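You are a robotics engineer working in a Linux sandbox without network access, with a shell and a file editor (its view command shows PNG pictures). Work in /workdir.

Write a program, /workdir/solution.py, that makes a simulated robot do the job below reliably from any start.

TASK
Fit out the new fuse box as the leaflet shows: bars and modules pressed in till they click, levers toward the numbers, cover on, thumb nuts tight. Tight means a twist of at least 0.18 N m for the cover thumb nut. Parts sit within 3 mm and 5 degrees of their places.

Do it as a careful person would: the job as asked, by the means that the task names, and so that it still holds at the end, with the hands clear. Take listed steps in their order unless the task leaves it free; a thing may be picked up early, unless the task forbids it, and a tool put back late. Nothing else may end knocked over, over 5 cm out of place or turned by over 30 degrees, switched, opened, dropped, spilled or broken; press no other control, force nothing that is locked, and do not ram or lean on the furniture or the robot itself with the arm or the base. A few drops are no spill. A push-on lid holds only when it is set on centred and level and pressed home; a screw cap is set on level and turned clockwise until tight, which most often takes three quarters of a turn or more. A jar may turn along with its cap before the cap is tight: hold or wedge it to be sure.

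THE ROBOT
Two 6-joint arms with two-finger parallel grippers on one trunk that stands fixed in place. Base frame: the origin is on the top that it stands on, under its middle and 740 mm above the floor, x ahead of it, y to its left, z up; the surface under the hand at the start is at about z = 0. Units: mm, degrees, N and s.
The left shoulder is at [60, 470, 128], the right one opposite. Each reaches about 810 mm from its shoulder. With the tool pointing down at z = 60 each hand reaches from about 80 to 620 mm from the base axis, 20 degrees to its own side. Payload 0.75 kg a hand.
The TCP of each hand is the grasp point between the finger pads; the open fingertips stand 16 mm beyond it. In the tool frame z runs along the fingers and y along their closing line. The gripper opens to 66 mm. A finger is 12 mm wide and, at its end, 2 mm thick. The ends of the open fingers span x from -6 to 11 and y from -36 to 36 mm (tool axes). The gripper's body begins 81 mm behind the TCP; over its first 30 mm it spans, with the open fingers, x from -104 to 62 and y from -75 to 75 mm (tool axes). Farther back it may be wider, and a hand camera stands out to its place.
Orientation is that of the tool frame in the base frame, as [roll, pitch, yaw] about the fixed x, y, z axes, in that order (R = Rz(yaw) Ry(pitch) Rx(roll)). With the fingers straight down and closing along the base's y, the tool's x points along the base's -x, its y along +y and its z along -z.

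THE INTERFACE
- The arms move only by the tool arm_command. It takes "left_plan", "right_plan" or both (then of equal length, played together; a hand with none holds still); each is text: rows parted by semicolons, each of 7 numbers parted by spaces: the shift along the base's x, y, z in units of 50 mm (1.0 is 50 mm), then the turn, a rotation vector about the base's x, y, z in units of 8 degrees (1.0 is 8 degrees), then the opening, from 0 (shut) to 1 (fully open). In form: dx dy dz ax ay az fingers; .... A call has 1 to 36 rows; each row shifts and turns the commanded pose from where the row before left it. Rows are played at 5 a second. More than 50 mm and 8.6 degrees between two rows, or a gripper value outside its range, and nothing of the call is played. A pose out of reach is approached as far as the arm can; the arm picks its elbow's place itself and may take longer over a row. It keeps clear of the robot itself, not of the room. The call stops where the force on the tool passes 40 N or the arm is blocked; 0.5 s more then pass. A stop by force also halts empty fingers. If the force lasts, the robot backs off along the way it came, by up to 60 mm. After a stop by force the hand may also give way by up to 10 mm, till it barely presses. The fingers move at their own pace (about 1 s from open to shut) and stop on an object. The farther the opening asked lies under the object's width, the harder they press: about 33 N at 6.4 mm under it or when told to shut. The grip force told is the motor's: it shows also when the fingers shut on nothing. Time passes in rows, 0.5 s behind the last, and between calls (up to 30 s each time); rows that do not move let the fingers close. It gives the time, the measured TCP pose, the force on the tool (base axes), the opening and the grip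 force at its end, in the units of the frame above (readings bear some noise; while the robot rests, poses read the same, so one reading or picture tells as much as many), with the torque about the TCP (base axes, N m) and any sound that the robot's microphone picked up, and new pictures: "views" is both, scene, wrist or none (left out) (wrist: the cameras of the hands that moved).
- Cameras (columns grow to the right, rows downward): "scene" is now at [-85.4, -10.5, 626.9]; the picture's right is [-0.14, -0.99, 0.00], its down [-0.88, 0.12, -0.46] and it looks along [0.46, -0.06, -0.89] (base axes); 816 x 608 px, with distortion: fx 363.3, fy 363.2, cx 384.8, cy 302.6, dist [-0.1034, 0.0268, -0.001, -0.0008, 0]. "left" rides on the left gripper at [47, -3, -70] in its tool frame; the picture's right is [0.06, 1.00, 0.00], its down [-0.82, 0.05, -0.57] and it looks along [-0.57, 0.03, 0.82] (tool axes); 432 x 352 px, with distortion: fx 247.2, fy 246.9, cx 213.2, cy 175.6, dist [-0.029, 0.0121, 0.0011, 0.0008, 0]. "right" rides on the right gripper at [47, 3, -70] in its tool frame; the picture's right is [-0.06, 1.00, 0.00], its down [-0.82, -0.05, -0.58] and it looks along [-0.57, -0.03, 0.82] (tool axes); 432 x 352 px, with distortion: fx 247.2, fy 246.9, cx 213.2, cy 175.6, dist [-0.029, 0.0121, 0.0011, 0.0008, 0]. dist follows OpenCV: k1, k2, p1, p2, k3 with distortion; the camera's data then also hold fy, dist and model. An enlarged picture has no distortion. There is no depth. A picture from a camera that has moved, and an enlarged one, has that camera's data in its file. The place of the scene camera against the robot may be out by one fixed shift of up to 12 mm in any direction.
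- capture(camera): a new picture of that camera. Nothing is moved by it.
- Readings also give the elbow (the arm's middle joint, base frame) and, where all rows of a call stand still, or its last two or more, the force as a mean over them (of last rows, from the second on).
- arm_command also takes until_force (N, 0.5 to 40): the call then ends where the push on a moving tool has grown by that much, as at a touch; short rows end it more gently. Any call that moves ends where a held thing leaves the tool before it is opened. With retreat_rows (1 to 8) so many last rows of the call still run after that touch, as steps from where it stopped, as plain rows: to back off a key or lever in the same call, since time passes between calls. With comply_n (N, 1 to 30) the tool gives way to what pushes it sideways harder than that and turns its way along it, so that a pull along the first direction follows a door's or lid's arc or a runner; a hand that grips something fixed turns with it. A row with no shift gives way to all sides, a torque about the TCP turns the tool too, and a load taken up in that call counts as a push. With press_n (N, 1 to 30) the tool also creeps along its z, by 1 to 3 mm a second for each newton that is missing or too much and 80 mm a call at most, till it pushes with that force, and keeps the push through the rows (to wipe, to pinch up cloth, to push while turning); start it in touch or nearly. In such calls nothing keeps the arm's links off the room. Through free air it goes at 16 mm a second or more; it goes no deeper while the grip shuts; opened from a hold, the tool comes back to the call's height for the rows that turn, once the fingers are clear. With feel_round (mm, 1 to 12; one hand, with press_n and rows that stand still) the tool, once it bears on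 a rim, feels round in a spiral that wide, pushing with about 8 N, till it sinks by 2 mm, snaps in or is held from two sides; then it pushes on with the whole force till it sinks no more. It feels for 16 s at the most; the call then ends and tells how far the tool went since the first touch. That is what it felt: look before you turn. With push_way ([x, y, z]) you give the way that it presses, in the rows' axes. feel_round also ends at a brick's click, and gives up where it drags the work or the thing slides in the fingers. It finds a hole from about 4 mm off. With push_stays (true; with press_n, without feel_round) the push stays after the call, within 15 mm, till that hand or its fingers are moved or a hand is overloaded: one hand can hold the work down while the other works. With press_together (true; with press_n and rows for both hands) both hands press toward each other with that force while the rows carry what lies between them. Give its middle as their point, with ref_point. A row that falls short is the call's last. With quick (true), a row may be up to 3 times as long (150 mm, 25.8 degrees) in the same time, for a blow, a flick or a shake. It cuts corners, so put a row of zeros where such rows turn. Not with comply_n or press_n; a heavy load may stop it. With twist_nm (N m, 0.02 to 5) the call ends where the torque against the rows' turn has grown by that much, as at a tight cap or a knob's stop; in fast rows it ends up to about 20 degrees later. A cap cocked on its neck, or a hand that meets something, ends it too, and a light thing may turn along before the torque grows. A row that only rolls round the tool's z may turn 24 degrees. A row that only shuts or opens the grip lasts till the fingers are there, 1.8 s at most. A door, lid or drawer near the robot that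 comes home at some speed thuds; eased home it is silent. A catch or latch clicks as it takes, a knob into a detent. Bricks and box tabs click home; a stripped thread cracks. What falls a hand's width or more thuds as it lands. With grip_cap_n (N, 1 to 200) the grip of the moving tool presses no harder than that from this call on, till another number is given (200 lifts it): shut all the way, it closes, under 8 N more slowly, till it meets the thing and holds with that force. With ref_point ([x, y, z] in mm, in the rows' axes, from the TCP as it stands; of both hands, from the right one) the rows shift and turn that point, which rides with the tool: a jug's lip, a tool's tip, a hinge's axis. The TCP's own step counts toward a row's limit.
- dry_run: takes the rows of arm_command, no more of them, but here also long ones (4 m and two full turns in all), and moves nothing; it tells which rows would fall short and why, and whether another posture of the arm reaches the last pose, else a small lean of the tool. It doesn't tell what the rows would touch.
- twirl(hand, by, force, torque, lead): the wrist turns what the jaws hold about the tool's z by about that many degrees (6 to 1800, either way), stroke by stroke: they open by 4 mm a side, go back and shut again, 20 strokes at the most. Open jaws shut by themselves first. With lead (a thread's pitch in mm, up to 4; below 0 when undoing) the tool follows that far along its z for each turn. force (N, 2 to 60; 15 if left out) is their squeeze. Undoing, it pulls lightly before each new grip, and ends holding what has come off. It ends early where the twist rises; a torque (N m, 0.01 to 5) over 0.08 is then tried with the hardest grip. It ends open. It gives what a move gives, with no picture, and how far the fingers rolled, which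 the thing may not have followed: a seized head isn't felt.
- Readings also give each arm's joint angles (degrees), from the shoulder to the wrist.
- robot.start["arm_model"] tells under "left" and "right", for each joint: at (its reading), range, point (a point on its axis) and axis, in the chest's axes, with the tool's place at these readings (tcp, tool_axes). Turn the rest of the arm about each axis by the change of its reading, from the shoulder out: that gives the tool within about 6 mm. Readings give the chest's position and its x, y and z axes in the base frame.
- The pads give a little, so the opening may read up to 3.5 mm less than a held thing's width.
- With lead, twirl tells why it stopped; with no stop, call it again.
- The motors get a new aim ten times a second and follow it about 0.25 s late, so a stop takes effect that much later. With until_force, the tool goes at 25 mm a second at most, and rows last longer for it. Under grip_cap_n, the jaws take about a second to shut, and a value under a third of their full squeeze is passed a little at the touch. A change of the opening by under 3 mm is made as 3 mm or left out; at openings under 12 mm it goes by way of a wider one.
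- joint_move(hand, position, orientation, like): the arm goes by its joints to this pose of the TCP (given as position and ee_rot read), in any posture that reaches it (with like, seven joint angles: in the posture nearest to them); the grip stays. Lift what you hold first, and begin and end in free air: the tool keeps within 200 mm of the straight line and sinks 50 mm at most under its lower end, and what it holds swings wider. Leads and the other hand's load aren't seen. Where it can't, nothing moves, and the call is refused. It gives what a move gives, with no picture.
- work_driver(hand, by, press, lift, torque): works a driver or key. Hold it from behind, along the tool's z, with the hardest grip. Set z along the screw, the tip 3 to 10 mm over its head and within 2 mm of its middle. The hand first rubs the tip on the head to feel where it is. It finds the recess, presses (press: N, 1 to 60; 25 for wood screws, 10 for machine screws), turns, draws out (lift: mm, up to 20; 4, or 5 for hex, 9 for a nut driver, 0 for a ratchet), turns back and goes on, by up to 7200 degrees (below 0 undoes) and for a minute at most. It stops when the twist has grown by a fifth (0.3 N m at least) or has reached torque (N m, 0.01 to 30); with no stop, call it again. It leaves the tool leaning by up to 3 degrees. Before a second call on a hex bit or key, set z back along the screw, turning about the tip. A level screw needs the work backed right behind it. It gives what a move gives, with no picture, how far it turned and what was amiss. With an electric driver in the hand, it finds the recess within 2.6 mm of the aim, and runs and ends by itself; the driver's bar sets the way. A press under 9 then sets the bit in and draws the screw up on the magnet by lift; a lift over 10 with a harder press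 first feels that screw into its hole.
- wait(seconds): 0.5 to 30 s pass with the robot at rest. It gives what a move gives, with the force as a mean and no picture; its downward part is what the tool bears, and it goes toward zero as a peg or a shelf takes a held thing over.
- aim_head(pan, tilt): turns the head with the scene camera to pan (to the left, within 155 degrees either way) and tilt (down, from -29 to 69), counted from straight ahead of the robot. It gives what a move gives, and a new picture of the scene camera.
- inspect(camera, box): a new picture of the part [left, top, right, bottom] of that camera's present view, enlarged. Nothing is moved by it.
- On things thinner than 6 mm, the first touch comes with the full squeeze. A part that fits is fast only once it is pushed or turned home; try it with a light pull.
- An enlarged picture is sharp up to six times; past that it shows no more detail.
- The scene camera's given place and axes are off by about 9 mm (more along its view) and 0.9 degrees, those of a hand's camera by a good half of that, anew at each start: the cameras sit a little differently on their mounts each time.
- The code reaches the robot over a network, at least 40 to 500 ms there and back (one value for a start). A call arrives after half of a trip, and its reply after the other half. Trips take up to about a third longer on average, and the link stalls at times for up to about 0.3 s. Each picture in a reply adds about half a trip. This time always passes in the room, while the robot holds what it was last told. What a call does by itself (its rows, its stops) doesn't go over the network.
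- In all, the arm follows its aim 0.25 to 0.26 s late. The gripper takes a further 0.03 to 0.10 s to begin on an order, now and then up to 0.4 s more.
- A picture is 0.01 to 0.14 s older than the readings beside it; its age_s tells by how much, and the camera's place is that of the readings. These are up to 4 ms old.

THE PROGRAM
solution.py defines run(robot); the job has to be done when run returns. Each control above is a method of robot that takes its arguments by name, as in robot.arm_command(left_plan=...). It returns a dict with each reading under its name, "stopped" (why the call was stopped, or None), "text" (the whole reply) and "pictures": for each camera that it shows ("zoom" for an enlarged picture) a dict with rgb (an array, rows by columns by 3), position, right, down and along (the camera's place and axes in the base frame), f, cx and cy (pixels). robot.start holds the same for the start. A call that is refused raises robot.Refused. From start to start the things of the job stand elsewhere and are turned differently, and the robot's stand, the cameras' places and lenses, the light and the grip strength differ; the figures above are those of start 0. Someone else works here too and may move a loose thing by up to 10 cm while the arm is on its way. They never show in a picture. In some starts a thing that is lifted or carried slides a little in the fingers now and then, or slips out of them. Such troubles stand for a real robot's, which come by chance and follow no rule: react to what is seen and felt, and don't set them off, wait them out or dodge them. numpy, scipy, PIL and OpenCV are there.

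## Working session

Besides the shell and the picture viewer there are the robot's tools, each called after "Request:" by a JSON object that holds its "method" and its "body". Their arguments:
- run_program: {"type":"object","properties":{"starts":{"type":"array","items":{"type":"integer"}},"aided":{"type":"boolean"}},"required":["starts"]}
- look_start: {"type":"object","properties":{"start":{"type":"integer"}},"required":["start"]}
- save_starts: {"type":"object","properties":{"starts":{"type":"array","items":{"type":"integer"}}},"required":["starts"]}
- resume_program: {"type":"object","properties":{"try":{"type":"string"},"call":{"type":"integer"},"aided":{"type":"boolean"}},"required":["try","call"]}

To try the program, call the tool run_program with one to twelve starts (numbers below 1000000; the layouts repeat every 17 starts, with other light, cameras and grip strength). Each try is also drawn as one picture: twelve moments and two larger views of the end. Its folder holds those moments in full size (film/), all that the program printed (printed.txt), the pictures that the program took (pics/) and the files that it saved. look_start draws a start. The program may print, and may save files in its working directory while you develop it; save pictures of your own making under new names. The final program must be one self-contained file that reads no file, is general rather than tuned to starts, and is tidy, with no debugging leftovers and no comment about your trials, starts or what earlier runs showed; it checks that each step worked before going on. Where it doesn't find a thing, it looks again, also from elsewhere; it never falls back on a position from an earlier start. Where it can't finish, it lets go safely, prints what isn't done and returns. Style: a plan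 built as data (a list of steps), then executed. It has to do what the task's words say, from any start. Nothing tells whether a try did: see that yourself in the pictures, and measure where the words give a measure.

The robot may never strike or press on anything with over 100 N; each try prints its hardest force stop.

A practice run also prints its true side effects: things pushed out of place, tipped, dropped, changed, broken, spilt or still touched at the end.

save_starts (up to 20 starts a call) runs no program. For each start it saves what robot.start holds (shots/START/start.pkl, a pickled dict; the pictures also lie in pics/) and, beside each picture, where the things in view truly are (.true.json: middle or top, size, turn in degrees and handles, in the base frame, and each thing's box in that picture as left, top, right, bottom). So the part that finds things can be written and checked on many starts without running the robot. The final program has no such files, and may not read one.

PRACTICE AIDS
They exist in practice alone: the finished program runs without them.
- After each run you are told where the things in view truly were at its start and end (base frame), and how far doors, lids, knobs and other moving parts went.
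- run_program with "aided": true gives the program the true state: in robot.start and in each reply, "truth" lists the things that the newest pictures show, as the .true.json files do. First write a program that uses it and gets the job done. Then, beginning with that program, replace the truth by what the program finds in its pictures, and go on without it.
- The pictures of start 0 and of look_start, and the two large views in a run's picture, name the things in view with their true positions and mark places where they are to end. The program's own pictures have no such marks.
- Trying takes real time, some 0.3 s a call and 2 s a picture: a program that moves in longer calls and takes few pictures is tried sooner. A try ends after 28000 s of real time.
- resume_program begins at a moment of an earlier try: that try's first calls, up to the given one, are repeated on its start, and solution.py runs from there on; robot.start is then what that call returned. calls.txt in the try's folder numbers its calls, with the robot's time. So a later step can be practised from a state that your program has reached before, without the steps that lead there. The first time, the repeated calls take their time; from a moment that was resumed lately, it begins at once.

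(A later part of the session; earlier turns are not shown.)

Request:
{"method": "run_program", "body": {"starts": [157,158,159,160,161]}}

```text
start 157: the program ran to its end; ended at 1847 s after 1181 calls; force stops 0; side effects: none; picture: runs/052_start157/film.png
truly, at the start (base frame, mm): fuse box base middle [253.0, -214.0, 42.0], turned -86.0 degrees; fuse box cover middle [215.0, 108.0, 31.0], turned -99.0 degrees; neutral terminal bar middle [522.0, 136.0, 7.0], turned 110.0 degrees; earth terminal bar middle [402.0, 98.0, 7.0], turned 84.0 degrees; main switch middle [361.0, -425.0, 37.0], turned -93.0 degrees; earth leakage switch middle [404.0, -602.0, 18.0], turned 88.0 degrees; circuit breaker middle [367.0, -520.0, 37.0], turned -80.0 degrees; circuit breaker middle [216.0, -399.0, 37.0], turned -101.0 degrees; circuit breaker middle [275.0, -634.0, 37.0], turned -105.0 degrees; circuit breaker middle [266.0, -511.0, 37.0], turned -80.0 degrees; circuit breaker middle [163.0, -568.0, 37.0], turned -57.0 degrees; blank module middle [474.0, -482.0, 9.0], turned -16.0 degrees; cover thumb nut middle [390.0, 16.0, 9.0], turned 57.0 degrees; cover thumb nut middle [415.0, -124.0, 9.0], turned -88.0 degrees; line cleat middle [370.0, 225.0, 13.0], turned -84.0 degrees; flanged bush middle [315.0, 273.0, 11.0], turned 0.0 degrees
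truly, at the end (base frame, mm): fuse box base middle [254.0, -214.0, 42.0], turned -87.0 degrees; fuse box cover middle [255.0, -214.0, 62.0], turned -87.0 degrees; neutral terminal bar middle [312.0, -164.0, 48.0], turned 93.0 degrees; earth terminal bar middle [318.0, -256.0, 48.0], turned -87.0 degrees; main switch middle [250.0, -142.0, 62.0], turned -87.0 degrees; earth leakage switch middle [252.0, -178.0, 62.0], turned -87.0 degrees; circuit breaker middle [254.0, -205.0, 62.0], turned -87.0 degrees; circuit breaker middle [255.0, -223.0, 62.0], turned -87.0 degrees; circuit breaker middle [256.0, -241.0, 62.0], turned -87.0 degrees; circuit breaker middle [257.0, -259.0, 62.0], turned -87.0 degrees; circuit breaker middle [258.0, -277.0, 61.0], turned -87.0 degrees; blank module middle [259.0, -295.0, 57.0], turned -87.0 degrees; cover thumb nut middle [188.0, -120.0, 83.0], turned -100.0 degrees; cover thumb nut middle [200.0, -315.0, 83.0], turned -81.0 degrees; pulley bracket leaflet middle [589.0, 600.0, 133.0], turned -90.0 degrees; keeper bar middle [350.0, 600.0, 18.0], turned -90.0 degrees

start 158: the program ran to its end; ended at 1475 s after 1018 calls; force stops 0; side effects: none; picture: runs/052_start158/film.png
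truly, at the start (base frame, mm): fuse box base middle [204.0, 68.0, 42.0], turned -174.0 degrees; fuse box cover middle [330.0, 384.0, 31.0], turned -172.0 degrees; neutral terminal bar middle [419.0, 49.0, 7.0], turned 162.0 degrees; earth terminal bar middle [543.0, 399.0, 7.0], turned -128.0 degrees; main switch middle [416.0, -50.0, 37.0], turned -103.0 degrees; earth leakage switch middle [314.0, -401.0, 18.0], turned -19.0 degrees; circuit breaker middle [151.0, -123.0, 37.0], turned -84.0 degrees; circuit breaker middle [284.0, -82.0, 37.0], turned -113.0 degrees; circuit breaker middle [187.0, -225.0, 37.0], turned -95.0 degrees; circuit breaker middle [298.0, -165.0, 37.0], turned -53.0 degrees; circuit breaker middle [177.0, -300.0, 37.0], turned -60.0 degrees; blank module middle [436.0, -286.0, 9.0], turned -143.0 degrees; cover thumb nut middle [337.0, -238.0, 9.0], turned 15.0 degrees; cover thumb nut middle [389.0, 239.0, 9.0], turned 123.0 degrees; fuse box leaflet middle [594.0, 100.0, 133.0], turned -89.0 degrees; stripped gear middle [220.0, -460.0, 10.0], turned -90.0 degrees
truly, at the end (base frame, mm): fuse box base middle [204.0, 68.0, 42.0], turned -174.0 degrees; fuse box cover middle [204.0, 68.0, 62.0], turned -174.0 degrees; neutral terminal bar middle [256.0, 12.0, 48.0], turned -174.0 degrees; earth terminal bar middle [165.0, 3.0, 48.0], turned -174.0 degrees; main switch middle [275.0, 76.0, 61.0], turned -174.0 degrees; earth leakage switch middle [240.0, 72.0, 61.0], turned -174.0 degrees; circuit breaker middle [213.0, 69.0, 62.0], turned -174.0 degrees; circuit breaker middle [195.0, 68.0, 61.0], turned -174.0 degrees; circuit breaker middle [177.0, 65.0, 61.0], turned -174.0 degrees; circuit breaker middle [160.0, 64.0, 61.0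], turned -174.0 degrees; circuit breaker middle [141.0, 61.0, 62.0], turned -174.0 degrees; blank module middle [124.0, 60.0, 57.0], turned -174.0 degrees; cover thumb nut middle [101.0, 118.0, 83.0], turned -149.0 degrees; cover thumb nut middle [296.0, 138.0, 83.0], turned -22.0 degrees; gearbox leaflet middle [509.0, -675.0, 133.0], turned -90.0 degrees; line cleat middle [370.0, 525.0, 13.0], turned -84.0 degrees

start 159: the program ran to its end; ended at 1552 s after 933 calls; force stops 0; side effects: none; picture: runs/052_start159/film.png
truly, at the start (base frame, mm): fuse box base middle [231.0, -258.0, 42.0], turned 94.0 degrees; fuse box cover middle [180.0, 66.0, 31.0], turned -179.0 degrees; neutral terminal bar middle [367.0, -31.0, 7.0], turned -8.0 degrees; earth terminal bar middle [375.0, 88.0, 7.0], turned 144.0 degrees; main switch middle [401.0, -629.0, 18.0], turned -1.0 degrees; earth leakage switch middle [386.0, -514.0, 18.0], turned -167.0 degrees; circuit breaker middle [267.0, -520.0, 37.0], turned -89.0 degrees; circuit breaker middle [239.0, -437.0, 37.0], turned -92.0 degrees; circuit breaker middle [154.0, -647.0, 37.0], turned -79.0 degrees; circuit breaker middle [281.0, -476.0, 37.0], turned -90.0 degrees; circuit breaker middle [208.0, -553.0, 37.0], turned -90.0 degrees; blank module middle [257.0, -634.0, 9.0], turned 70.0 degrees; cover thumb nut middle [135.0, -67.0, 9.0], turned 24.0 degrees; cover thumb nut middle [392.0, -410.0, 9.0], turned -122.0 degrees; line cleat middle [370.0, 225.0, 13.0], turned -84.0 degrees; fuse box leaflet middle [553.0, -205.0, 133.0], turned -97.0 degrees
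truly, at the end (base frame, mm): fuse box base middle [231.0, -258.0, 42.0], turned 94.0 degrees; fuse box cover middle [230.0, -257.0, 62.0], turned 94.0 degrees; neutral terminal bar middle [173.0, -308.0, 48.0], turned 94.0 degrees; earth terminal bar middle [166.0, -217.0, 48.0], turned -85.0 degrees; main switch middle [236.0, -330.0, 61.0], turned 95.0 degrees; earth leakage switch middle [233.0, -294.0, 61.0], turned 94.0 degrees; circuit breaker middle [231.0, -268.0, 61.0], turned 94.0 degrees; circuit breaker middle [230.0, -250.0, 61.0], turned 94.0 degrees; circuit breaker middle [229.0, -232.0, 61.0], turned 93.0 degrees; circuit breaker middle [227.0, -214.0, 61.0], turned 94.0 degrees; circuit breaker middle [226.0, -196.0, 61.0], turned 94.0 degrees; blank module middle [225.0, -178.0, 57.0], turned 94.0 degrees; cover thumb nut middle [283.0, -156.0, 83.0], turned -138.0 degrees; cover thumb nut middle [298.0, -351.0, 83.0], turned 114.0 degrees; pulley bracket leaflet middle [589.0, 600.0, 133.0], turned -90.0 degrees; wing nut middle [380.0, 400.0, 11.0], turned -78.0 degrees

start 160: the program ran to its end; ended at 1717 s after 929 calls; force stops 0; side effects: none; picture: runs/052_start160/film.png
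truly, at the start (base frame, mm): fuse box base middle [246.0, -38.0, 42.0], turned -90.0 degrees; fuse box cover middle [221.0, 256.0, 31.0], turned -87.0 degrees; neutral terminal bar middle [488.0, 399.0, 7.0], turned 120.0 degrees; earth terminal bar middle [420.0, 346.0, 12.0], turned -66.0 degrees; main switch middle [379.0, -253.0, 18.0], turned 38.0 degrees; earth leakage switch middle [483.0, -460.0, 18.0], turned -68.0 degrees; circuit breaker middle [261.0, -332.0, 37.0], turned -99.0 degrees; circuit breaker middle [237.0, -221.0, 37.0], turned -62.0 degrees; circuit breaker middle [230.0, -433.0, 37.0], turned -100.0 degrees; circuit breaker middle [257.0, -288.0, 37.0], turned -89.0 degrees; circuit breaker middle [142.0, -320.0, 37.0], turned -66.0 degrees; blank module middle [403.0, -14.0, 9.0], turned -7.0 degrees; cover thumb nut middle [382.0, 112.0, 9.0], turned 120.0 degrees; cover thumb nut middle [367.0, 206.0, 9.0], turned -164.0 degrees; fuse box leaflet middle [589.0, -5.0, 133.0], turned -90.0 degrees; line cleat middle [370.0, 425.0, 13.0], turned -84.0 degrees
truly, at the end (base frame, mm): fuse box base middle [246.0, -38.0, 42.0], turned -90.0 degrees; fuse box cover middle [247.0, -38.0, 62.0], turned -90.0 degrees; neutral terminal bar middle [308.0, 7.0, 48.0], turned -90.0 degrees; earth terminal bar middle [307.0, -85.0, 48.0], turned -90.0 degrees; main switch middle [247.0, 33.0, 61.0], turned -90.0 degrees; earth leakage switch middle [246.0, -3.0, 61.0], turned -90.0 degrees; circuit breaker middle [246.0, -30.0, 61.0], turned -90.0 degrees; circuit breaker middle [246.0, -48.0, 61.0], turned -90.0 degrees; circuit breaker middle [246.0, -66.0, 61.0], turned -90.0 degrees; circuit breaker middle [246.0, -84.0, 62.0], turned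 -90.0 degrees; circuit breaker middle [246.0, -102.0, 61.0], turned -90.0 degrees; blank module middle [246.0, -120.0, 57.0], turned -90.0 degrees; cover thumb nut middle [186.0, -136.0, 83.0], turned 2.0 degrees; cover thumb nut middle [187.0, 60.0, 83.0], turned 31.0 degrees; wing nut middle [380.0, 525.0, 11.0], turned -98.0 degrees; wing nut middle [440.0, 570.0, 11.0], turned -70.0 degrees

start 161: the program ran to its end; ended at 1675 s after 935 calls; force stops 0; side effects: none; picture: runs/052_start161/film.png
truly, at the start (base frame, mm): fuse box base middle [239.0, 56.0, 42.0], turned -89.0 degrees; fuse box cover middle [271.0, 342.0, 31.0], turned -91.0 degrees; neutral terminal bar middle [407.0, 288.0, 7.0], turned -113.0 degrees; earth terminal bar middle [425.0, 411.0, 7.0], turned 10.0 degrees; main switch middle [356.0, -336.0, 18.0], turned -166.0 degrees; earth leakage switch middle [436.0, -43.0, 18.0], turned 14.0 degrees; circuit breaker middle [272.0, -224.0, 37.0], turned -99.0 degrees; circuit breaker middle [329.0, -137.0, 37.0], turned -84.0 degrees; circuit breaker middle [154.0, -248.0, 37.0], turned -98.0 degrees; circuit breaker middle [331.0, -178.0, 37.0], turned -89.0 degrees; circuit breaker middle [155.0, -174.0, 37.0], turned -59.0 degrees; blank module middle [441.0, -146.0, 9.0], turned 66.0 degrees; cover thumb nut middle [447.0, -279.0, 9.0], turned -17.0 degrees; cover thumb nut middle [382.0, 114.0, 9.0], turned 21.0 degrees; fuse box leaflet middle [589.0, 95.0, 133.0], turned -90.0 degrees; stripped gear middle [220.0, -460.0, 10.0], turned -90.0 degrees
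truly, at the end (base frame, mm): fuse box base middle [239.0, 56.0, 42.0], turned -89.0 degrees; fuse box cover middle [239.0, 55.0, 62.0], turned -89.0 degrees; neutral terminal bar middle [299.0, 103.0, 48.0], turned -89.0 degrees; main switch middle [237.0, 128.0, 61.0], turned -89.0 degrees; earth leakage switch middle [238.0, 92.0, 61.0], turned -89.0 degrees; circuit breaker middle [238.0, 64.0, 61.0], turned -89.0 degrees; circuit breaker middle [239.0, 46.0, 61.0], turned -89.0 degrees; circuit breaker middle [239.0, 29.0, 62.0], turned -89.0 degrees; circuit breaker middle [239.0, 10.0, 61.0], turned -89.0 degrees; circuit breaker middle [240.0, -7.0, 62.0], turned -89.0 degrees; blank module middle [240.0, -26.0, 57.0], turned -89.0 degrees; cover thumb nut middle [180.0, -43.0, 83.0], turned -144.0 degrees; cover thumb nut middle [177.0, 152.0, 83.0], turned -39.0 degrees; gearbox leaflet middle [509.0, -675.0, 133.0], turned -90.0 degrees; line cleat middle [370.0, 525.0, 13.0], turned -84.0 degrees; wing nut middle [440.0, 595.0, 11.0], turned -86.0 degrees
```

```bash
cd /workdir; for s in 157 158 159 160 161; do d=runs/052_start$s; echo == $s; ls $d; cat $d/printed.txt | head; grep -c twist_nm $d/calls.txt; grep -c aim_head $d/calls.txt; done; tail -30 runs/052_start161/calls.txt | cut -c1-220
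```

```text
== 157
calls.txt
film
film.png
pics
printed.txt
solution.py
0
6
== 158
calls.txt
film
film.png
pics
printed.txt
solution.py
0
6
== 159
calls.txt
film
film.png
pics
printed.txt
solution.py
0
6
== 160
calls.txt
film
film.png
pics
printed.txt
solution.py
0
6
== 161
calls.txt
film
film.png
pics
printed.txt
solution.py
0
6
906 1615.8 s arm_command
907 1623.1 s arm_command
908 1623.4 s inspect
909 1625.1 s arm_command
910 1625.4 s inspect
911 1627.1 s arm_command
912 1636.4 s arm_command
913 1637.9 s arm_command
914 1645.1 s arm_command
915 1645.4 s inspect
916 1647.1 s arm_command
917 1648.5 s arm_command
918 1648.8 s inspect
919 1650.5 s arm_command
920 1652.3 s arm_command
921 1653.9 s arm_command
922 1655.6 s arm_command
923 1655.9 s inspect
924 1657.6 s arm_command
925 1659.0 s arm_command
926 1659.3 s inspect
927 1661.0 s arm_command
928 1662.7 s arm_command
929 1664.4 s arm_command
930 1665.9 s arm_command
931 1667.4 s arm_command
932 1668.5 s arm_command
933 1668.8 s inspect
934 1670.2 s arm_command
935 1675.1 s arm_command
```

View /workdir/runs/052_start161/film.png

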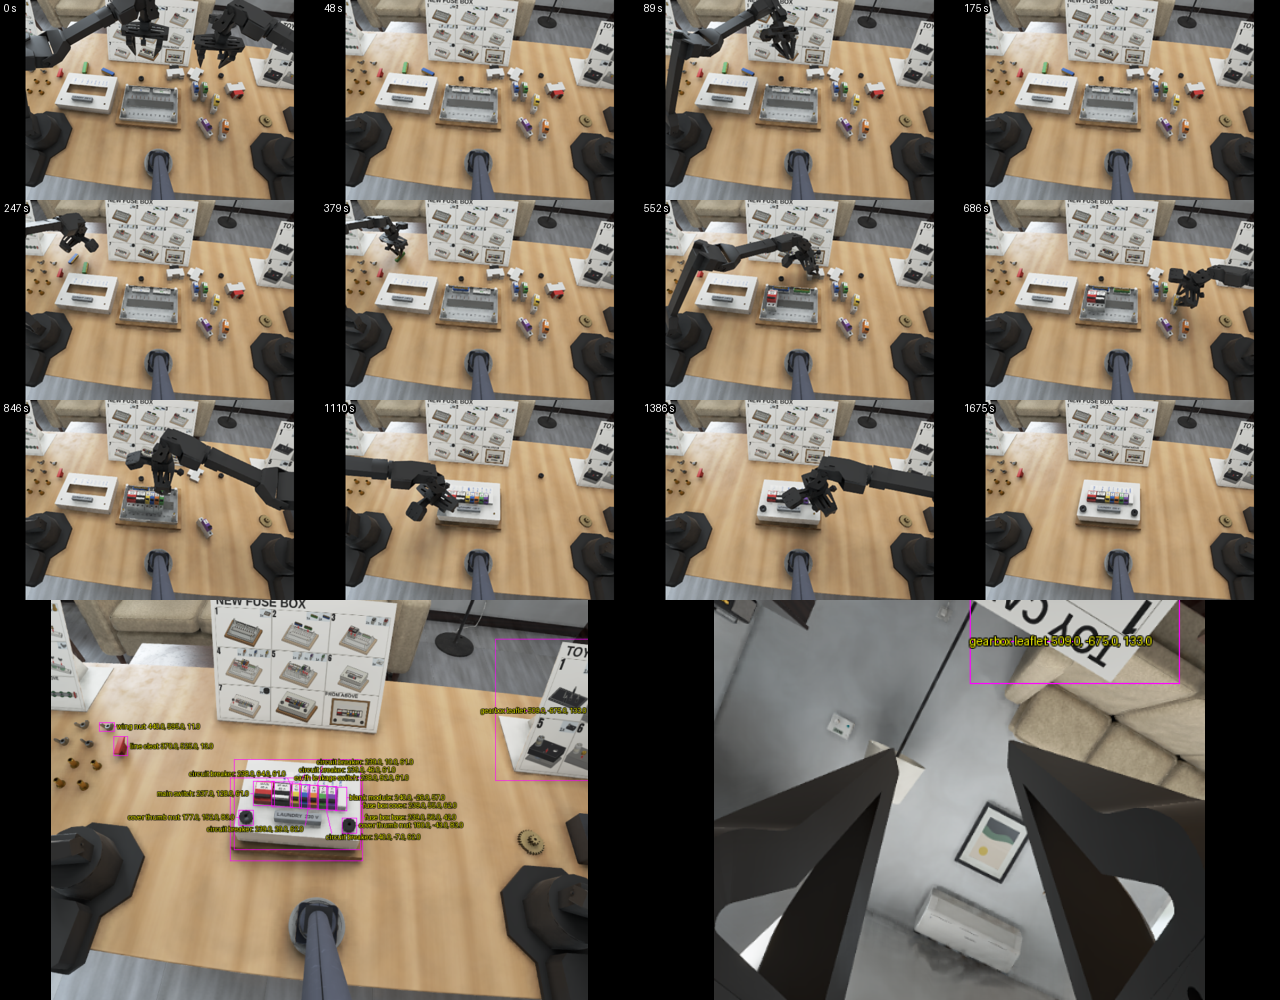

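Request:
{"method": "run_program", "body": {"starts": [162,163,164,165,166]}}

```text
start 162: the program ran to its end; ended at 1566 s after 1074 calls; force stops 0; side effects: none; picture: runs/053_start162/film.png
truly, at the start (base frame, mm): fuse box base middle [255.0, -28.0, 42.0], turned 99.0 degrees; fuse box cover middle [242.0, 267.0, 31.0], turned 156.0 degrees; neutral terminal bar middle [430.0, 71.0, 7.0], turned 89.0 degrees; earth terminal bar middle [512.0, 259.0, 7.0], turned 37.0 degrees; main switch middle [507.0, -379.0, 18.0], turned 78.0 degrees; earth leakage switch middle [391.0, -419.0, 18.0], turned -154.0 degrees; circuit breaker middle [162.0, -251.0, 37.0], turned -101.0 degrees; circuit breaker middle [322.0, -217.0, 37.0], turned -98.0 degrees; circuit breaker middle [340.0, -332.0, 37.0], turned -89.0 degrees; circuit breaker middle [353.0, -273.0, 37.0], turned -110.0 degrees; circuit breaker middle [235.0, -321.0, 37.0], turned -90.0 degrees; blank module middle [235.0, -456.0, 9.0], turned 105.0 degrees; cover thumb nut middle [434.0, -283.0, 9.0], turned -170.0 degrees; cover thumb nut middle [427.0, -37.0, 9.0], turned 34.0 degrees; fuse box leaflet middle [589.0, -5.0, 133.0], turned -90.0 degrees; stripped gear middle [220.0, -560.0, 10.0], turned -90.0 degrees
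truly, at the end (base frame, mm): fuse box base middle [255.0, -28.0, 42.0], turned 99.0 degrees; fuse box cover middle [255.0, -27.0, 62.0], turned 99.0 degrees; neutral terminal bar middle [202.0, -83.0, 48.0], turned -81.0 degrees; main switch middle [266.0, -99.0, 61.0], turned 99.0 degrees; earth leakage switch middle [261.0, -64.0, 61.0], turned 99.0 degrees; circuit breaker middle [257.0, -37.0, 61.0], turned 99.0 degrees; circuit breaker middle [254.0, -20.0, 61.0], turned 98.0 degrees; circuit breaker middle [251.0, -2.0, 61.0], turned 98.0 degrees; circuit breaker middle [248.0, 16.0, 61.0], turned 99.0 degrees; circuit breaker middle [246.0, 34.0, 61.0], turned 99.0 degrees; blank module middle [243.0, 52.0, 58.0], turned 98.0 degrees; cover thumb nut middle [299.0, 78.0, 83.0], turned -41.0 degrees; cover thumb nut middle [330.0, -115.0, 83.0], turned -10.0 degrees; wing nut middle [380.0, 525.0, 11.0], turned -98.0 degrees; wing nut middle [440.0, 570.0, 11.0], turned -70.0 degrees; wing nut middle [440.0, 495.0, 11.0], turned -86.0 degrees

start 163: the program ran to its end; ended at 1698 s after 1075 calls; force stops 0; side effects: none; picture: runs/053_start163/film.png
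truly, at the start (base frame, mm): fuse box base middle [218.0, -38.0, 42.0], turned 1.0 degrees; fuse box cover middle [178.0, 239.0, 31.0], turned -81.0 degrees; neutral terminal bar middle [599.0, 286.0, 7.0], turned 84.0 degrees; earth terminal bar middle [364.0, 284.0, 7.0], turned -148.0 degrees; main switch middle [415.0, -265.0, 18.0], turned -66.0 degrees; earth leakage switch middle [552.0, -373.0, 18.0], turned 159.0 degrees; circuit breaker middle [226.0, -318.0, 37.0], turned -91.0 degrees; circuit breaker middle [207.0, -197.0, 37.0], turned -96.0 degrees; circuit breaker middle [252.0, -443.0, 37.0], turned -107.0 degrees; circuit breaker middle [260.0, -256.0, 37.0], turned -124.0 degrees; circuit breaker middle [263.0, -385.0, 37.0], turned -70.0 degrees; blank module middle [441.0, -498.0, 9.0], turned -170.0 degrees; cover thumb nut middle [451.0, 130.0, 9.0], turned 0.0 degrees; cover thumb nut middle [330.0, -215.0, 9.0], turned 113.0 degrees; fuse box leaflet middle [590.0, -18.0, 133.0], turned -91.0 degrees; line cleat middle [370.0, 425.0, 13.0], turned -84.0 degrees
truly, at the end (base frame, mm): fuse box base middle [217.0, -39.0, 42.0], turned 0.0 degrees; fuse box cover middle [217.0, -39.0, 62.0], turned 0.0 degrees; neutral terminal bar middle [171.0, 23.0, 48.0], turned -180.0 degrees; earth terminal bar middle [263.0, 23.0, 48.0], turned 0.0 degrees; main switch middle [145.0, -39.0, 61.0], turned 0.0 degrees; earth leakage switch middle [181.0, -39.0, 61.0], turned 0.0 degrees; circuit breaker middle [208.0, -39.0, 61.0], turned 1.0 degrees; circuit breaker middle [226.0, -39.0, 61.0], turned 1.0 degrees; circuit breaker middle [244.0, -39.0, 61.0], turned 1.0 degrees; circuit breaker middle [262.0, -39.0, 61.0], turned 0.0 degrees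; circuit breaker middle [280.0, -39.0, 61.0], turned 0.0 degrees; blank module middle [298.0, -39.0, 57.0], turned 0.0 degrees; cover thumb nut middle [315.0, -98.0, 83.0], turned -96.0 degrees; cover thumb nut middle [119.0, -99.0, 83.0], turned -36.0 degrees; wing nut middle [380.0, 525.0, 11.0], turned -98.0 degrees; wing nut middle [440.0, 570.0, 11.0], turned -70.0 degrees

start 164: the program ran to its end; ended at 874 s after 740 calls; force stops 0; side effects: none; picture: runs/053_start164/film.png
truly, at the start (base frame, mm): fuse box base middle [263.0, -1.0, 42.0], turned 83.0 degrees; fuse box cover middle [299.0, 276.0, 31.0], turned 174.0 degrees; neutral terminal bar middle [494.0, 257.0, 7.0], turned -70.0 degrees; earth terminal bar middle [596.0, 271.0, 7.0], turned 160.0 degrees; main switch middle [387.0, -296.0, 18.0], turned -111.0 degrees; earth leakage switch middle [543.0, -351.0, 18.0], turned -50.0 degrees; circuit breaker middle [271.0, -323.0, 37.0], turned -100.0 degrees; circuit breaker middle [168.0, -221.0, 37.0], turned -102.0 degrees; circuit breaker middle [372.0, -461.0, 37.0], turned -117.0 degrees; circuit breaker middle [332.0, -177.0, 37.0], turned -84.0 degrees; circuit breaker middle [134.0, -360.0, 37.0], turned -113.0 degrees; blank module middle [236.0, -454.0, 9.0], turned 49.0 degrees; cover thumb nut middle [446.0, 44.0, 9.0], turned 120.0 degrees; cover thumb nut middle [432.0, -196.0, 9.0], turned -113.0 degrees; fuse box leaflet middle [596.0, -18.0, 133.0], turned -90.0 degrees; line cleat middle [370.0, 425.0, 13.0], turned -84.0 degrees
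truly, at the end (base frame, mm): fuse box base middle [263.0, -1.0, 42.0], turned 83.0 degrees; fuse box cover middle [299.0, 276.0, 31.0], turned 174.0 degrees; neutral terminal bar middle [196.0, -39.0, 48.0], turned -96.0 degrees; earth terminal bar middle [207.0, 52.0, 48.0], turned 83.0 degrees; main switch middle [254.0, -72.0, 61.0], turned 84.0 degrees; earth leakage switch middle [258.0, -37.0, 62.0], turned 84.0 degrees; circuit breaker middle [262.0, -10.0, 61.0], turned 83.0 degrees; circuit breaker middle [264.0, 7.0, 61.0], turned 83.0 degrees; circuit breaker middle [265.0, 25.0, 62.0], turned 83.0 degrees; circuit breaker middle [149.0, -265.0, 37.0], turned -29.0 degrees; circuit breaker middle [134.0, -360.0, 37.0], turned -113.0 degrees; blank module middle [236.0, -454.0, 9.0], turned 49.0 degrees; cover thumb nut middle [446.0, 44.0, 9.0], turned 120.0 degrees; cover thumb nut middle [432.0, -196.0, 9.0], turned -113.0 degrees; wing nut middle [380.0, 525.0, 11.0], turned -98.0 degrees; wing nut middle [380.0, 600.0, 11.0], turned -78.0 degrees
Stopped: the green breaker is not fitted: the place is out of reach. Not done: green breaker, purple breaker, blank module, cover, first thumb nut, second thumb nut.

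start 165: the program ran to its end; ended at 1377 s after 951 calls; force stops 0; side effects: none; picture: runs/053_start165/film.png
truly, at the start (base frame, mm): fuse box base middle [257.0, 66.0, 42.0], turned -91.0 degrees; fuse box cover middle [307.0, 355.0, 31.0], turned -90.0 degrees; neutral terminal bar middle [467.0, 396.0, 7.0], turned 21.0 degrees; earth terminal bar middle [416.0, 72.0, 7.0], turned -104.0 degrees; main switch middle [420.0, -163.0, 18.0], turned 94.0 degrees; earth leakage switch middle [443.0, -320.0, 18.0], turned 37.0 degrees; circuit breaker middle [288.0, -228.0, 37.0], turned -88.0 degrees; circuit breaker middle [244.0, -124.0, 37.0], turned -92.0 degrees; circuit breaker middle [213.0, -366.0, 37.0], turned -89.0 degrees; circuit breaker middle [311.0, -186.0, 37.0], turned -94.0 degrees; circuit breaker middle [289.0, -321.0, 37.0], turned -96.0 degrees; blank module middle [42.0, -215.0, 9.0], turned -136.0 degrees; cover thumb nut middle [396.0, -41.0, 9.0], turned 24.0 degrees; cover thumb nut middle [177.0, 295.0, 9.0], turned 30.0 degrees; fuse box leaflet middle [576.0, 127.0, 133.0], turned -90.0 degrees; stripped gear middle [220.0, -460.0, 10.0], turned -90.0 degrees
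truly, at the end (base frame, mm): fuse box base middle [258.0, 66.0, 42.0], turned -91.0 degrees; fuse box cover middle [259.0, 65.0, 62.0], turned -91.0 degrees; earth terminal bar middle [319.0, 19.0, 48.0], turned -91.0 degrees; main switch middle [258.0, 138.0, 61.0], turned -91.0 degrees; earth leakage switch middle [258.0, 102.0, 61.0], turned -91.0 degrees; circuit breaker middle [258.0, 75.0, 61.0], turned -91.0 degrees; circuit breaker middle [258.0, 57.0, 61.0], turned -91.0 degrees; circuit breaker middle [257.0, 38.0, 61.0], turned -91.0 degrees; circuit breaker middle [257.0, 21.0, 61.0], turned -91.0 degrees; circuit breaker middle [257.0, 3.0, 61.0], turned -91.0 degrees; blank module middle [257.0, -15.0, 57.0], turned -91.0 degrees; cover thumb nut middle [197.0, -31.0, 83.0], turned -70.0 degrees; cover thumb nut middle [199.0, 165.0, 83.0], turned 65.0 degrees; gearbox leaflet middle [509.0, -675.0, 133.0], turned -90.0 degrees; gearbox thumb nut middle [270.0, -652.0, 53.0], turned -90.0 degrees; line cleat middle [370.0, 525.0, 13.0], turned -84.0 degrees

start 166: the program ran to its end; ended at 1564 s after 1053 calls; force stops 0; side effects: none; picture: runs/053_start166/film.png
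truly, at the start (base frame, mm): fuse box base middle [198.0, -52.0, 42.0], turned -90.0 degrees; fuse box cover middle [110.0, 251.0, 31.0], turned -161.0 degrees; neutral terminal bar middle [586.0, 323.0, 7.0], turned -72.0 degrees; earth terminal bar middle [348.0, 225.0, 7.0], turned -74.0 degrees; main switch middle [378.0, -366.0, 18.0], turned -8.0 degrees; earth leakage switch middle [315.0, -501.0, 18.0], turned -101.0 degrees; circuit breaker middle [242.0, -322.0, 37.0], turned -87.0 degrees; circuit breaker middle [217.0, -229.0, 37.0], turned -70.0 degrees; circuit breaker middle [270.0, -426.0, 37.0], turned -98.0 degrees; circuit breaker middle [244.0, -284.0, 37.0], turned -86.0 degrees; circuit breaker middle [203.0, -370.0, 37.0], turned -96.0 degrees; blank module middle [535.0, -286.0, 9.0], turned -151.0 degrees; cover thumb nut middle [416.0, 119.0, 9.0], turned 2.0 degrees; cover thumb nut middle [349.0, 55.0, 9.0], turned -68.0 degrees; fuse box leaflet middle [581.0, 16.0, 133.0], turned -90.0 degrees; stripped gear middle [220.0, -560.0, 10.0], turned -90.0 degrees
truly, at the end (base frame, mm): fuse box base middle [198.0, -52.0, 42.0], turned -90.0 degrees; fuse box cover middle [198.0, -51.0, 62.0], turned -90.0 degrees; neutral terminal bar middle [260.0, -6.0, 48.0], turned 90.0 degrees; earth terminal bar middle [260.0, -98.0, 48.0], turned 90.0 degrees; main switch middle [198.0, 20.0, 61.0], turned -89.0 degrees; earth leakage switch middle [198.0, -16.0, 61.0], turned -89.0 degrees; circuit breaker middle [198.0, -43.0, 61.0], turned -89.0 degrees; circuit breaker middle [199.0, -61.0, 61.0], turned -90.0 degrees; circuit breaker middle [198.0, -79.0, 61.0], turned -90.0 degrees; circuit breaker middle [198.0, -97.0, 61.0], turned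 -90.0 degrees; circuit breaker middle [198.0, -115.0, 61.0], turned -90.0 degrees; blank module middle [199.0, -133.0, 58.0], turned -89.0 degrees; cover thumb nut middle [138.0, 46.0, 83.0], turned -133.0 degrees; cover thumb nut middle [139.0, -150.0, 83.0], turned 74.0 degrees; wing nut middle [380.0, 525.0, 11.0], turned -98.0 degrees; wing nut middle [440.0, 570.0, 11.0], turned -70.0 degrees
```

```bash
cd /workdir; cmp solution.py old/solution_052.py; d=runs/053_start164; cat $d/printed.txt; grep -n aim_head $d/calls.txt; tail -150 $d/calls.txt | awk '{printf "%s:%s:%s ", $1,$2,substr($4,1,3)}'; ls $d/pics | tail -5
```

```text
Stopped: the green breaker is not fitted: the place is out of reach. Not done: green breaker, purple breaker, blank module, cover, first thumb nut, second thumb nut.
48:48 47.9 s aim_head
50:50 51.2 s aim_head
52:52 53.7 s aim_head
112:112 157.5 s aim_head
114:114 160.8 s aim_head
116:116 163.2 s aim_head
635:635 786.2 s aim_head
637:637 788.6 s aim_head
639:639 790.9 s aim_head
670:670 811.9 s aim_head
672:672 814.2 s aim_head
674:674 816.5 s aim_head
705:705 837.3 s aim_head
707:707 839.6 s aim_head
709:709 842.0 s aim_head
591:749.6:arm 592:749.7:ins 593:752.0:arm 594:752.1:ins 595:753.8:arm 596:753.9:ins 597:755.4:arm 598:755.5:ins 599:757.2:arm 600:757.3:ins 601:759.0:arm 602:759.1:ins 603:760.6:arm 604:764.0:arm 605:764.1:ins 606:764.3:ins 607:766.4:ins 608:766.6:ins 609:767.2:ins 610:767.8:ins 611:768.5:ins 612:768.9:ins 613:769.8:ins 614:770.5:ins 615:771.6:ins 616:771.8:ins 617:773.4:ins 618:773.6:ins 619:774.2:ins 620:774.8:ins 621:775.5:ins 622:775.8:ins 623:776.6:ins 624:777.2:ins 625:778.4:ins 626:778.6:ins 627:780.3:ins 628:780.5:ins 629:781.0:ins 630:781.6:ins 631:782.3:ins 632:782.6:ins 633:783.5:ins 634:784.0:ins 635:786.2:aim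 636:786.4:ins 637:788.6:aim 638:788.8:ins 639:790.9:aim 640:791.1:ins 641:791.3:ins 642:792.9:ins 643:793.1:ins 644:793.6:ins 645:794.3:ins 646:794.9:ins 647:795.2:ins 648:796.0:ins 649:796.6:ins 650:797.7:ins 651:797.9:ins 652:799.5:ins 653:799.7:ins 654:800.2:ins 655:800.8:ins 656:801.4:ins 657:801.8:ins 658:802.6:ins 659:803.2:ins 660:804.2:ins 661:804.4:ins 662:806.0:ins 663:806.2:ins 664:806.8:ins 665:807.4:ins 666:808.0:ins 667:808.3:ins 668:809.1:ins 669:809.7:ins 670:811.9:aim 671:812.0:ins 672:814.2:aim 673:814.4:ins 674:816.5:aim 675:816.7:ins 676:816.9:ins 677:818.4:ins 678:818.6:ins 679:819.1:ins 680:819.7:ins 681:820.3:ins 682:820.6:ins 683:821.4:ins 684:822.0:ins 685:823.1:ins 686:823.3:ins 687:824.9:ins 688:825.1:ins 689:825.6:ins 690:826.2:ins 691:826.9:ins 692:827.2:ins 693:828.0:ins 694:828.6:ins 695:829.6:ins 696:829.8:ins 697:831.5:ins 698:831.7:ins 699:832.2:ins 700:832.8:ins 701:833.4:ins 702:833.8:ins 703:834.6:ins 704:835.1:ins 705:837.3:aim 706:837.5:ins 707:839.6:aim 708:839.8:ins 709:842.0:aim 710:842.3:ins 711:842.5:ins 712:844.1:ins 713:844.3:ins 714:844.9:ins 715:845.5:ins 716:846.1:ins 717:846.4:ins 718:847.2:ins 719:847.8:ins 720:848.9:ins 721:849.0:ins 722:850.6:ins 723:850.8:ins 724:851.4:ins 725:852.0:ins 726:852.6:ins 727:853.0:ins 728:853.8:ins 729:854.4:ins 730:859.9:arm 731:860.0:ins 732:862.3:arm 733:863.9:arm 734:865.0:arm 735:866.2:arm 736:867.4:arm 737:868.2:arm 738:868.4:ins 739:869.6:arm 740:873.5:arm 776_zoom.png
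778_zoom.json
778_zoom.png
785_zoom.json
785_zoom.png
```

View /workdir/runs/053_start164/film.png

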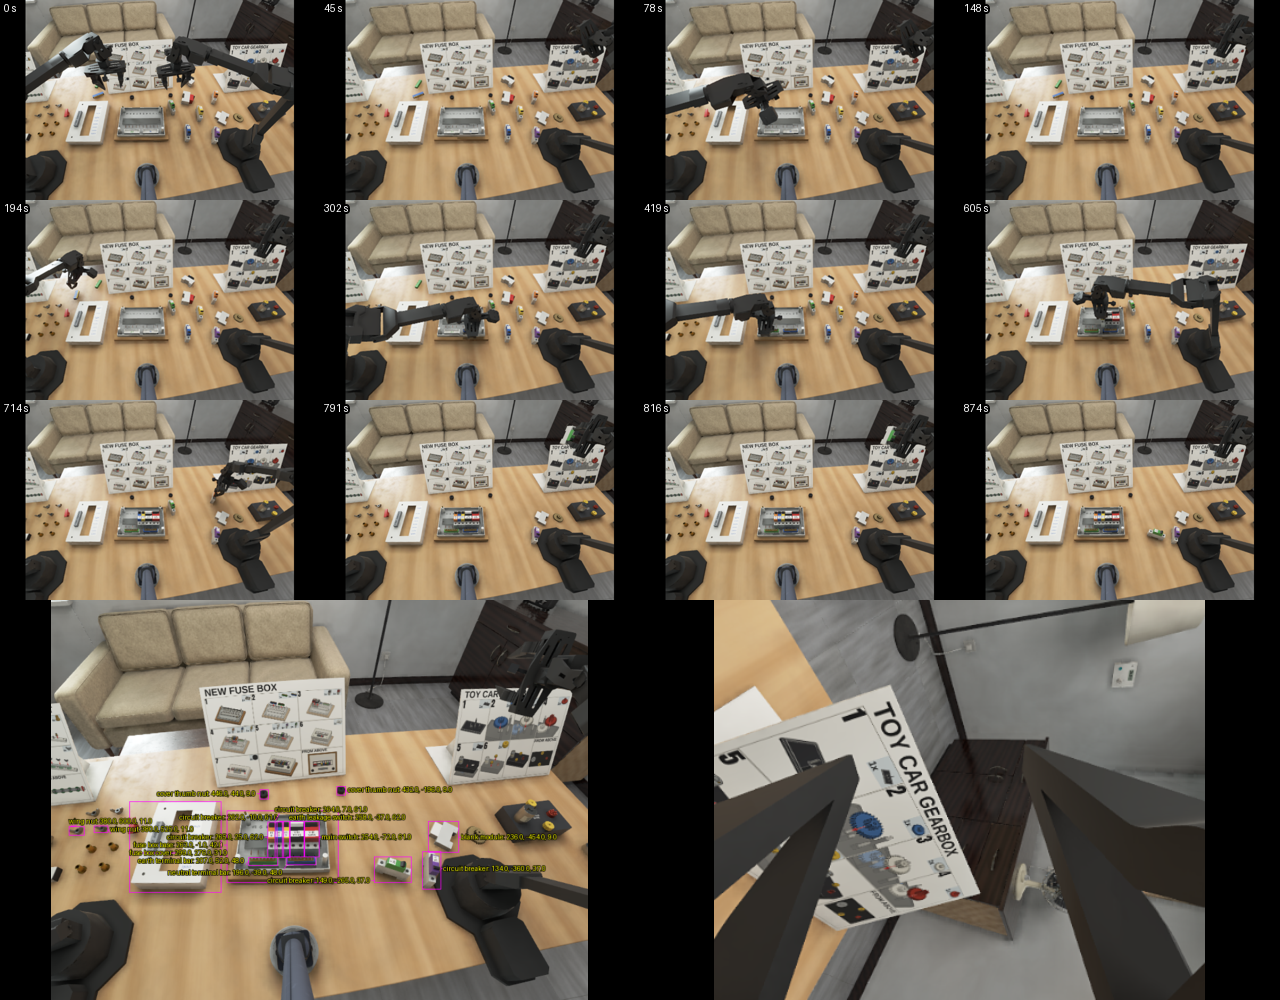

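```bash
cd /workdir && cat src/f_planning.py
```

```text
# ---------------------------------------------------------------------------
# Room to move in
# ---------------------------------------------------------------------------

CELL, MAP_LOW, MAP_SHAPE = 2.5, np.array([-350.0, -1200.0]), (470, 960)
LEVELS = np.r_[0:100:3, 102:320:12, 700]
LEVEL_AT = np.searchsorted(LEVELS, np.arange(701), side="right") - 1
FOOT_ROOM = Shape([rod("dark", 0, 0, radius, 0, height) for radius, height in ((112, 80), (100, 128), (72, 180))])
TRUNK_ROOM = Shape([rod("steel", 0, 0, 52, 0, 50), rod("steel", 0, 0, 36, 0, 130),
                    block("steel", -150, 0, -24, 24, 0, 200), block("steel", -150, -20, -28, 28, 0, 700)])
FIXTURES = [(TRUNK_ROOM, np.eye(4)), *((FOOT_ROOM, shift(*place[:2])) for place in SHOULDERS.values())]


def cells_of(points):
    return np.clip((points[..., :2] - MAP_LOW) / CELL + 0.5, 0, np.array(MAP_SHAPE) - 1).astype(np.int32)


def relief(things):
    """The height of the things over each cell of the table."""
    heights = np.zeros(MAP_SHAPE, np.float32)
    for shape, T in things:
        for vertices, _ in shape.pieces:
            points = apply(T, vertices)
            cells = cells_of(points)
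            low, high = cells.min(0), cells.max(0) + 1
            patch = np.zeros(high - low, np.float32)
            cv2.fillConvexPoly(patch, cv2.convexHull((cells - low)[:, ::-1].copy()), float(points[:, 2].max()))
            heights[low[0]:high[0], low[1]:high[1]] = np.maximum(heights[low[0]:high[0], low[1]:high[1]], patch)
    return heights


class Room:
    """Tells how far points are from all that stands on the table; everything counts as reaching down to it."""

    def __init__(self, heights):
        self.distances = np.zeros((len(LEVELS), *MAP_SHAPE), np.uint8)
        below = np.full(MAP_SHAPE, 200.0, np.float32)
        for index, level in enumerate(LEVELS):
            beside = np.minimum(cv2.distanceTransform(np.uint8(heights <= level), cv2.DIST_L2, 3), 100) * CELL
            below = np.minimum(np.clip(beside - CELL / 2, 0, 200), below + 1.5 * (level - LEVELS[max(index - 1, 0)]))
            self.distances[index] = below

    def round(self, poses, points):
        """For each pose, the least distance of the points that ride with it, and the height of the lowest."""
        points = apply(np.float32(poses), points).astype(np.float32)
        cells, levels = cells_of(points), LEVEL_AT[np.clip(points[..., 2], 0, 700).astype(np.int32)]
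        return self.distances[levels, cells[..., 0], cells[..., 1]].min(-1).astype(float), points[..., 2].min(-1)

    def for_hand(self, tools, opening):
        """The room round the fingers, and round the gripper's body."""
        round_fingers, lowest_finger = self.round(tools, finger_cloud(opening))
        round_body, lowest = self.round(tools, GRIPPER_BODY.cloud)
        return np.where(lowest_finger > 0.5, round_fingers, 0), np.minimum(round_body, 1.5 * lowest)

    def for_forearm(self, shoulder, q):
        return self.round(joint_frames(shoulder, q)[3], np.outer(np.arange(0, 301, 30), (0, 0, 1)))[0] - 38


def passage(arm, room, end):
    """Joint angles for a way to `end` that keeps the hand and its load clear of everything."""
    def clearance(path):
        tools = tool_pose(arm.shoulder, path)
        rooms = [*room.for_hand(tools, max(round(arm.width), round(arm.opening))), room.for_forearm(arm.shoulder, path)]
        if arm.load:
            rooms += room.round(tools @ arm.load.in_hand, arm.load.shape.cloud)
        return np.minimum(np.min(rooms, 0), 3 * joint_margin(path) + 24)

    def tucked(q, share):
        return q + share * (np.r_[q[0], TUCKED[1:5], q[5]] - q)

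    start, shares = arm.joints, (0, 0.2, 0.4, 0.7, 1, 1.3)
    ways = [[start, tucked(start, a), tucked(end, b), end]
            for a, b in sorted(itertools.product(shares, shares), key=sum)]
    for _ in range(120):
        first, last = tucked(start, RANDOM.uniform(0, 1.2)), tucked(end, RANDOM.uniform(0, 1.2))
        between = tucked(start + RANDOM.uniform(0, 1, 6) * (end - start), 1)
        between += RANDOM.normal(0, 1, 6) * (10, 15, 15, 10, 10, 40)
        ways.append([start, first, between, last, end])
    at_ends, best = clearance(np.array([start, end])), (-np.inf, None)
    for corners in ways:
        path = joint_steps(arm.shoulder, corners, 12.0, 4.0)
        count = np.arange(len(path))
        wanted = np.minimum(28, np.minimum(at_ends[0] + 2 * count, at_ends[1] + 2 * count[::-1]) - 3)
        best = max(best, ((clearance(path) - wanted).min(), corners), key=lambda way: way[0])
        if best[0] >= 0:
            break
    if best[0] < -18:
        raise Trouble(f"there is no free way for the {arm.hand} arm")
    return joint_steps(arm.shoulder, best[1])


# ---------------------------------------------------------------------------
# Routes: how a part gets to its seat, by way of other places on the table where one grip won't do
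# ---------------------------------------------------------------------------

LEG_COST, SHOVE, SHOVE_GAP = 12.0, 40.0, 10.0
DROP = 7.0  # a part may be let go this far over the table, where the fingers stand out beyond it


@dataclass
class Leg:
    """One arm takes the part with one grip and brings it to a pose."""
    arm: Arm
    grip: Grip
    to: np.ndarray
    final: bool
    cost: float


def shortfall(value, least, ample):
    """A cost that rises from 0 to 1 as the value sinks from ample to least, and has no end below that."""
    return np.where(value < least, np.inf, np.clip((ample - value) / (ample - least), 0, 1) ** 2)


def grip_costs(arm, grip, poses, room, lift, at_seat=False):
    """How awkward it is for an arm to have this grip on a part at each of the poses."""
    tools, costs = poses @ grip.T, np.full(len(poses), np.inf)
    fine = tools[:, 2, 2] < -0.3
    if fine.any():
        stages = np.array([tools[fine], grip.before(poses[fine], 40), raised(tools[fine], lift)])
        margins = joint_margin(joints_for(arm.shoulder, stages)) + np.array([[0], [2], [2]])
        costs[fine] = 3 * shortfall(margins.min(0), 3, 16)
    fine = np.isfinite(costs)
    if fine.any():
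        q = joints_for(arm.shoulder, tools[fine])
        round_fingers, round_body = room.for_hand(tools[fine], grip.opening)
        if grip.spare:
            round_body = np.minimum(round_body, room.for_hand(grip.before(poses[fine], 40), grip.opening)[1])
        costs[fine] += 8 * shortfall(np.minimum(round_body, room.for_forearm(arm.shoulder, q)), 6, 36)
        costs[fine] += (wrist_reach(q) / 560) ** 4 + (tools[fine, 2, 2] + 1) * 3
        if not at_seat:
            costs[fine] += 6 * shortfall(round_fingers, 1, 14) + 30 * shortfall(q[:, 2], 20, 46) + grip.pick_cost
    return costs


def resting_places(kind, room, count):
    """Free poses on the table, away from the arms' feet, and the cost of their lack of room or steadiness."""
    places = RANDOM.uniform((70, -640, 0), (560, 640, 0), (8 * count, 3))
    places = places[np.all([size((places - shoulder)[:, :2]) > 215 for shoulder in SHOULDERS.values()], 0)]
    sides = RANDOM.integers(len(kind.unsteadiness), size=len(places)) * (RANDOM.random(len(places)) < 0.75)
    poses = pose(places) @ turn(2, RANDOM.uniform(0, 360, len(places))) @ kind.rests[sides]
    poses = poses @ turn(2, RANDOM.choice(kind.symmetries, len(places)))
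    costs = 3 * shortfall(room.round(poses, kind.shape.cloud[::2])[0], 10, 35)
    chosen = np.argsort(costs + RANDOM.uniform(0, 3, len(costs)))[:min(count, np.isfinite(costs).sum())]
    return poses[chosen], costs[chosen] + np.array(kind.unsteadiness)[sides[chosen]]


def best_leg(step, start, seat, room, holds, place_count):
    """The first leg of the best way from the pose `start`. A hold is an arm, a grip and their cost at the start."""
    kind, at_start = step.kind, np.array([cost for _, _, cost in holds])
    seats = seat @ turn(2, np.array(kind.symmetries, float))
    at_seats = np.array([grip_costs(arm, grip, seats, room, step.fastening.over, True) + grip.seat_cost
                         for arm, grip, _ in holds])
    swept = range(1 + step.fastening.stroke * len(seats) // 360)
    strokes = np.maximum.accumulate([np.roll(at_seats, k, 1) for k in swept])
    at_seats = np.min([cost + 3 * shortened for shortened, cost in enumerate(strokes[:-5:-1])], 0)
    costs, ends = at_seats, seats
    if (at_start + at_seats.min(1)).min() > LEG_COST and place_count:
        places, cramped = resting_places(kind, room, place_count)
        at_places = np.array([grip_costs(arm, grip, places, room, 70) for arm, grip, _ in holds])
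        onward = at_seats.min(1)
        for _ in range(4):
            from_place = (at_places + LEG_COST + onward[:, None]).min(0) + cramped
            onward = np.minimum(onward, (at_places + from_place).min(1, initial=np.inf))
        costs, ends = np.hstack([at_seats, at_places + from_place]), np.vstack([seats, places])
    total = at_start[:, None] + costs + size(ends[:, :3, 3] - start[:3, 3]) / 400
    hold, end = np.unravel_index(total.argmin(), total.shape)
    return Leg(*holds[hold][:2], ends[end], end < len(seats), total[hold, end])


def seating_leg(arms, step, seat, room):
    """The best arm and grip for a part that sits at its seat already."""
    holds = [(arm, grip, 0.0) for arm, grip in itertools.product(arms, step.kind.grips)]
    return best_leg(step, seat, seat, room, holds, 0)


def route(arms, step, start, seat, room, failed):
    """The next leg, if any, for a part at the pose `start` or else in a hand. Grips like failed ones are shunned."""
    def holds(choice):
        return [(arm, grip, grip_costs(arm, grip, start[None], room, 45)[0] + 7 * sum(map(grip.is_like, failed)))
                for arm, grip in itertools.product(arms, choice)]

    held = start is None
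    if held:
        hand = next(arm for arm in arms if arm.load)
        load, start = hand.load, hand.tool @ hand.load.in_hand
        usual = [(arm, other, np.inf) for arm, other in itertools.product(arms, step.kind.grips)]
        usual += [(hand, load.held(seat_cost=np.inf if load.askew else load.grip.seat_cost), 0.0),
                  (hand, load.held(DROP, seat_cost=np.inf), LEG_COST)]
    else:
        usual = holds(step.kind.grips)
    leg = best_leg(step, start, seat, room, usual, 520)
    if leg.cost > 4 * LEG_COST:
        spare = [] if held else [hold for hold in holds(step.kind.spare_grips) if np.isfinite(hold[2])]
        spare.sort(key=lambda hold: hold[2] + RANDOM.uniform(0, 8))
        leg = min(leg, best_leg(step, start, seat, room, usual + spare[:100], 1200), key=lambda leg: leg.cost)
    return leg if np.isfinite(leg.cost) else None


def best_shove(arms, kind, T, room, room_without):
    """An arm, a pose of its shut fingers behind a part, and the direction in which they push it toward more room."""
    ways, points = turn(2, np.arange(0, 360, 15.0))[:, :3, 0], apply(T, kind.shape.vertices)
    ends, middle = pose(SHOVE * ways) @ T, apply(T, kind.shape.middle)
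    free = np.min([room_without.round(pose(share * SHOVE * ways) @ raised(T, 4), kind.shape.cloud)[0]
                   for share in (0.5, 1)], 0)
    after = np.min([grip_costs(arm, grip, ends, room_without, 45) for arm in arms for grip in kind.grips], 0)
    way_costs = np.minimum(after, 20) + 6 * shortfall(free, 1, 20)
    rear = ((points - middle) @ ways.T).min(0)[:, None]
    behind = np.r_[middle[:2], points[:, 2].min() + 5] + ways * (rear - SHOVE_GAP)
    chosen = RANDOM.integers(len(ways), size=6000)
    bearing, lean, roll = RANDOM.uniform(0, (360, 40, 360), (len(chosen), 3)).T
    tips = pose(behind[chosen]) @ turn(2, bearing) @ turn(1, lean) @ turn(2, roll) @ DOWN
    pushed, shut = pose((SHOVE + SHOVE_GAP) * ways[chosen]) @ tips, Grip(pose(-FINGER_END), 0, 0)
    costs = np.array([grip_costs(arm, shut, tips, room, 45) + grip_costs(arm, shut, pushed, room_without, 45)
                      + np.where(arm.would_see(raised(tips @ shut.T, 45), middle), way_costs[chosen], np.inf)
                      for arm in arms])
    if not np.isfinite(costs.min()):
        raise Trouble("it can be neither gripped nor pushed")
    hand, best = np.unravel_index(costs.argmin(), costs.shape)
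    return arms[hand], tips[best] @ shut.T, ways[chosen[best]]
```

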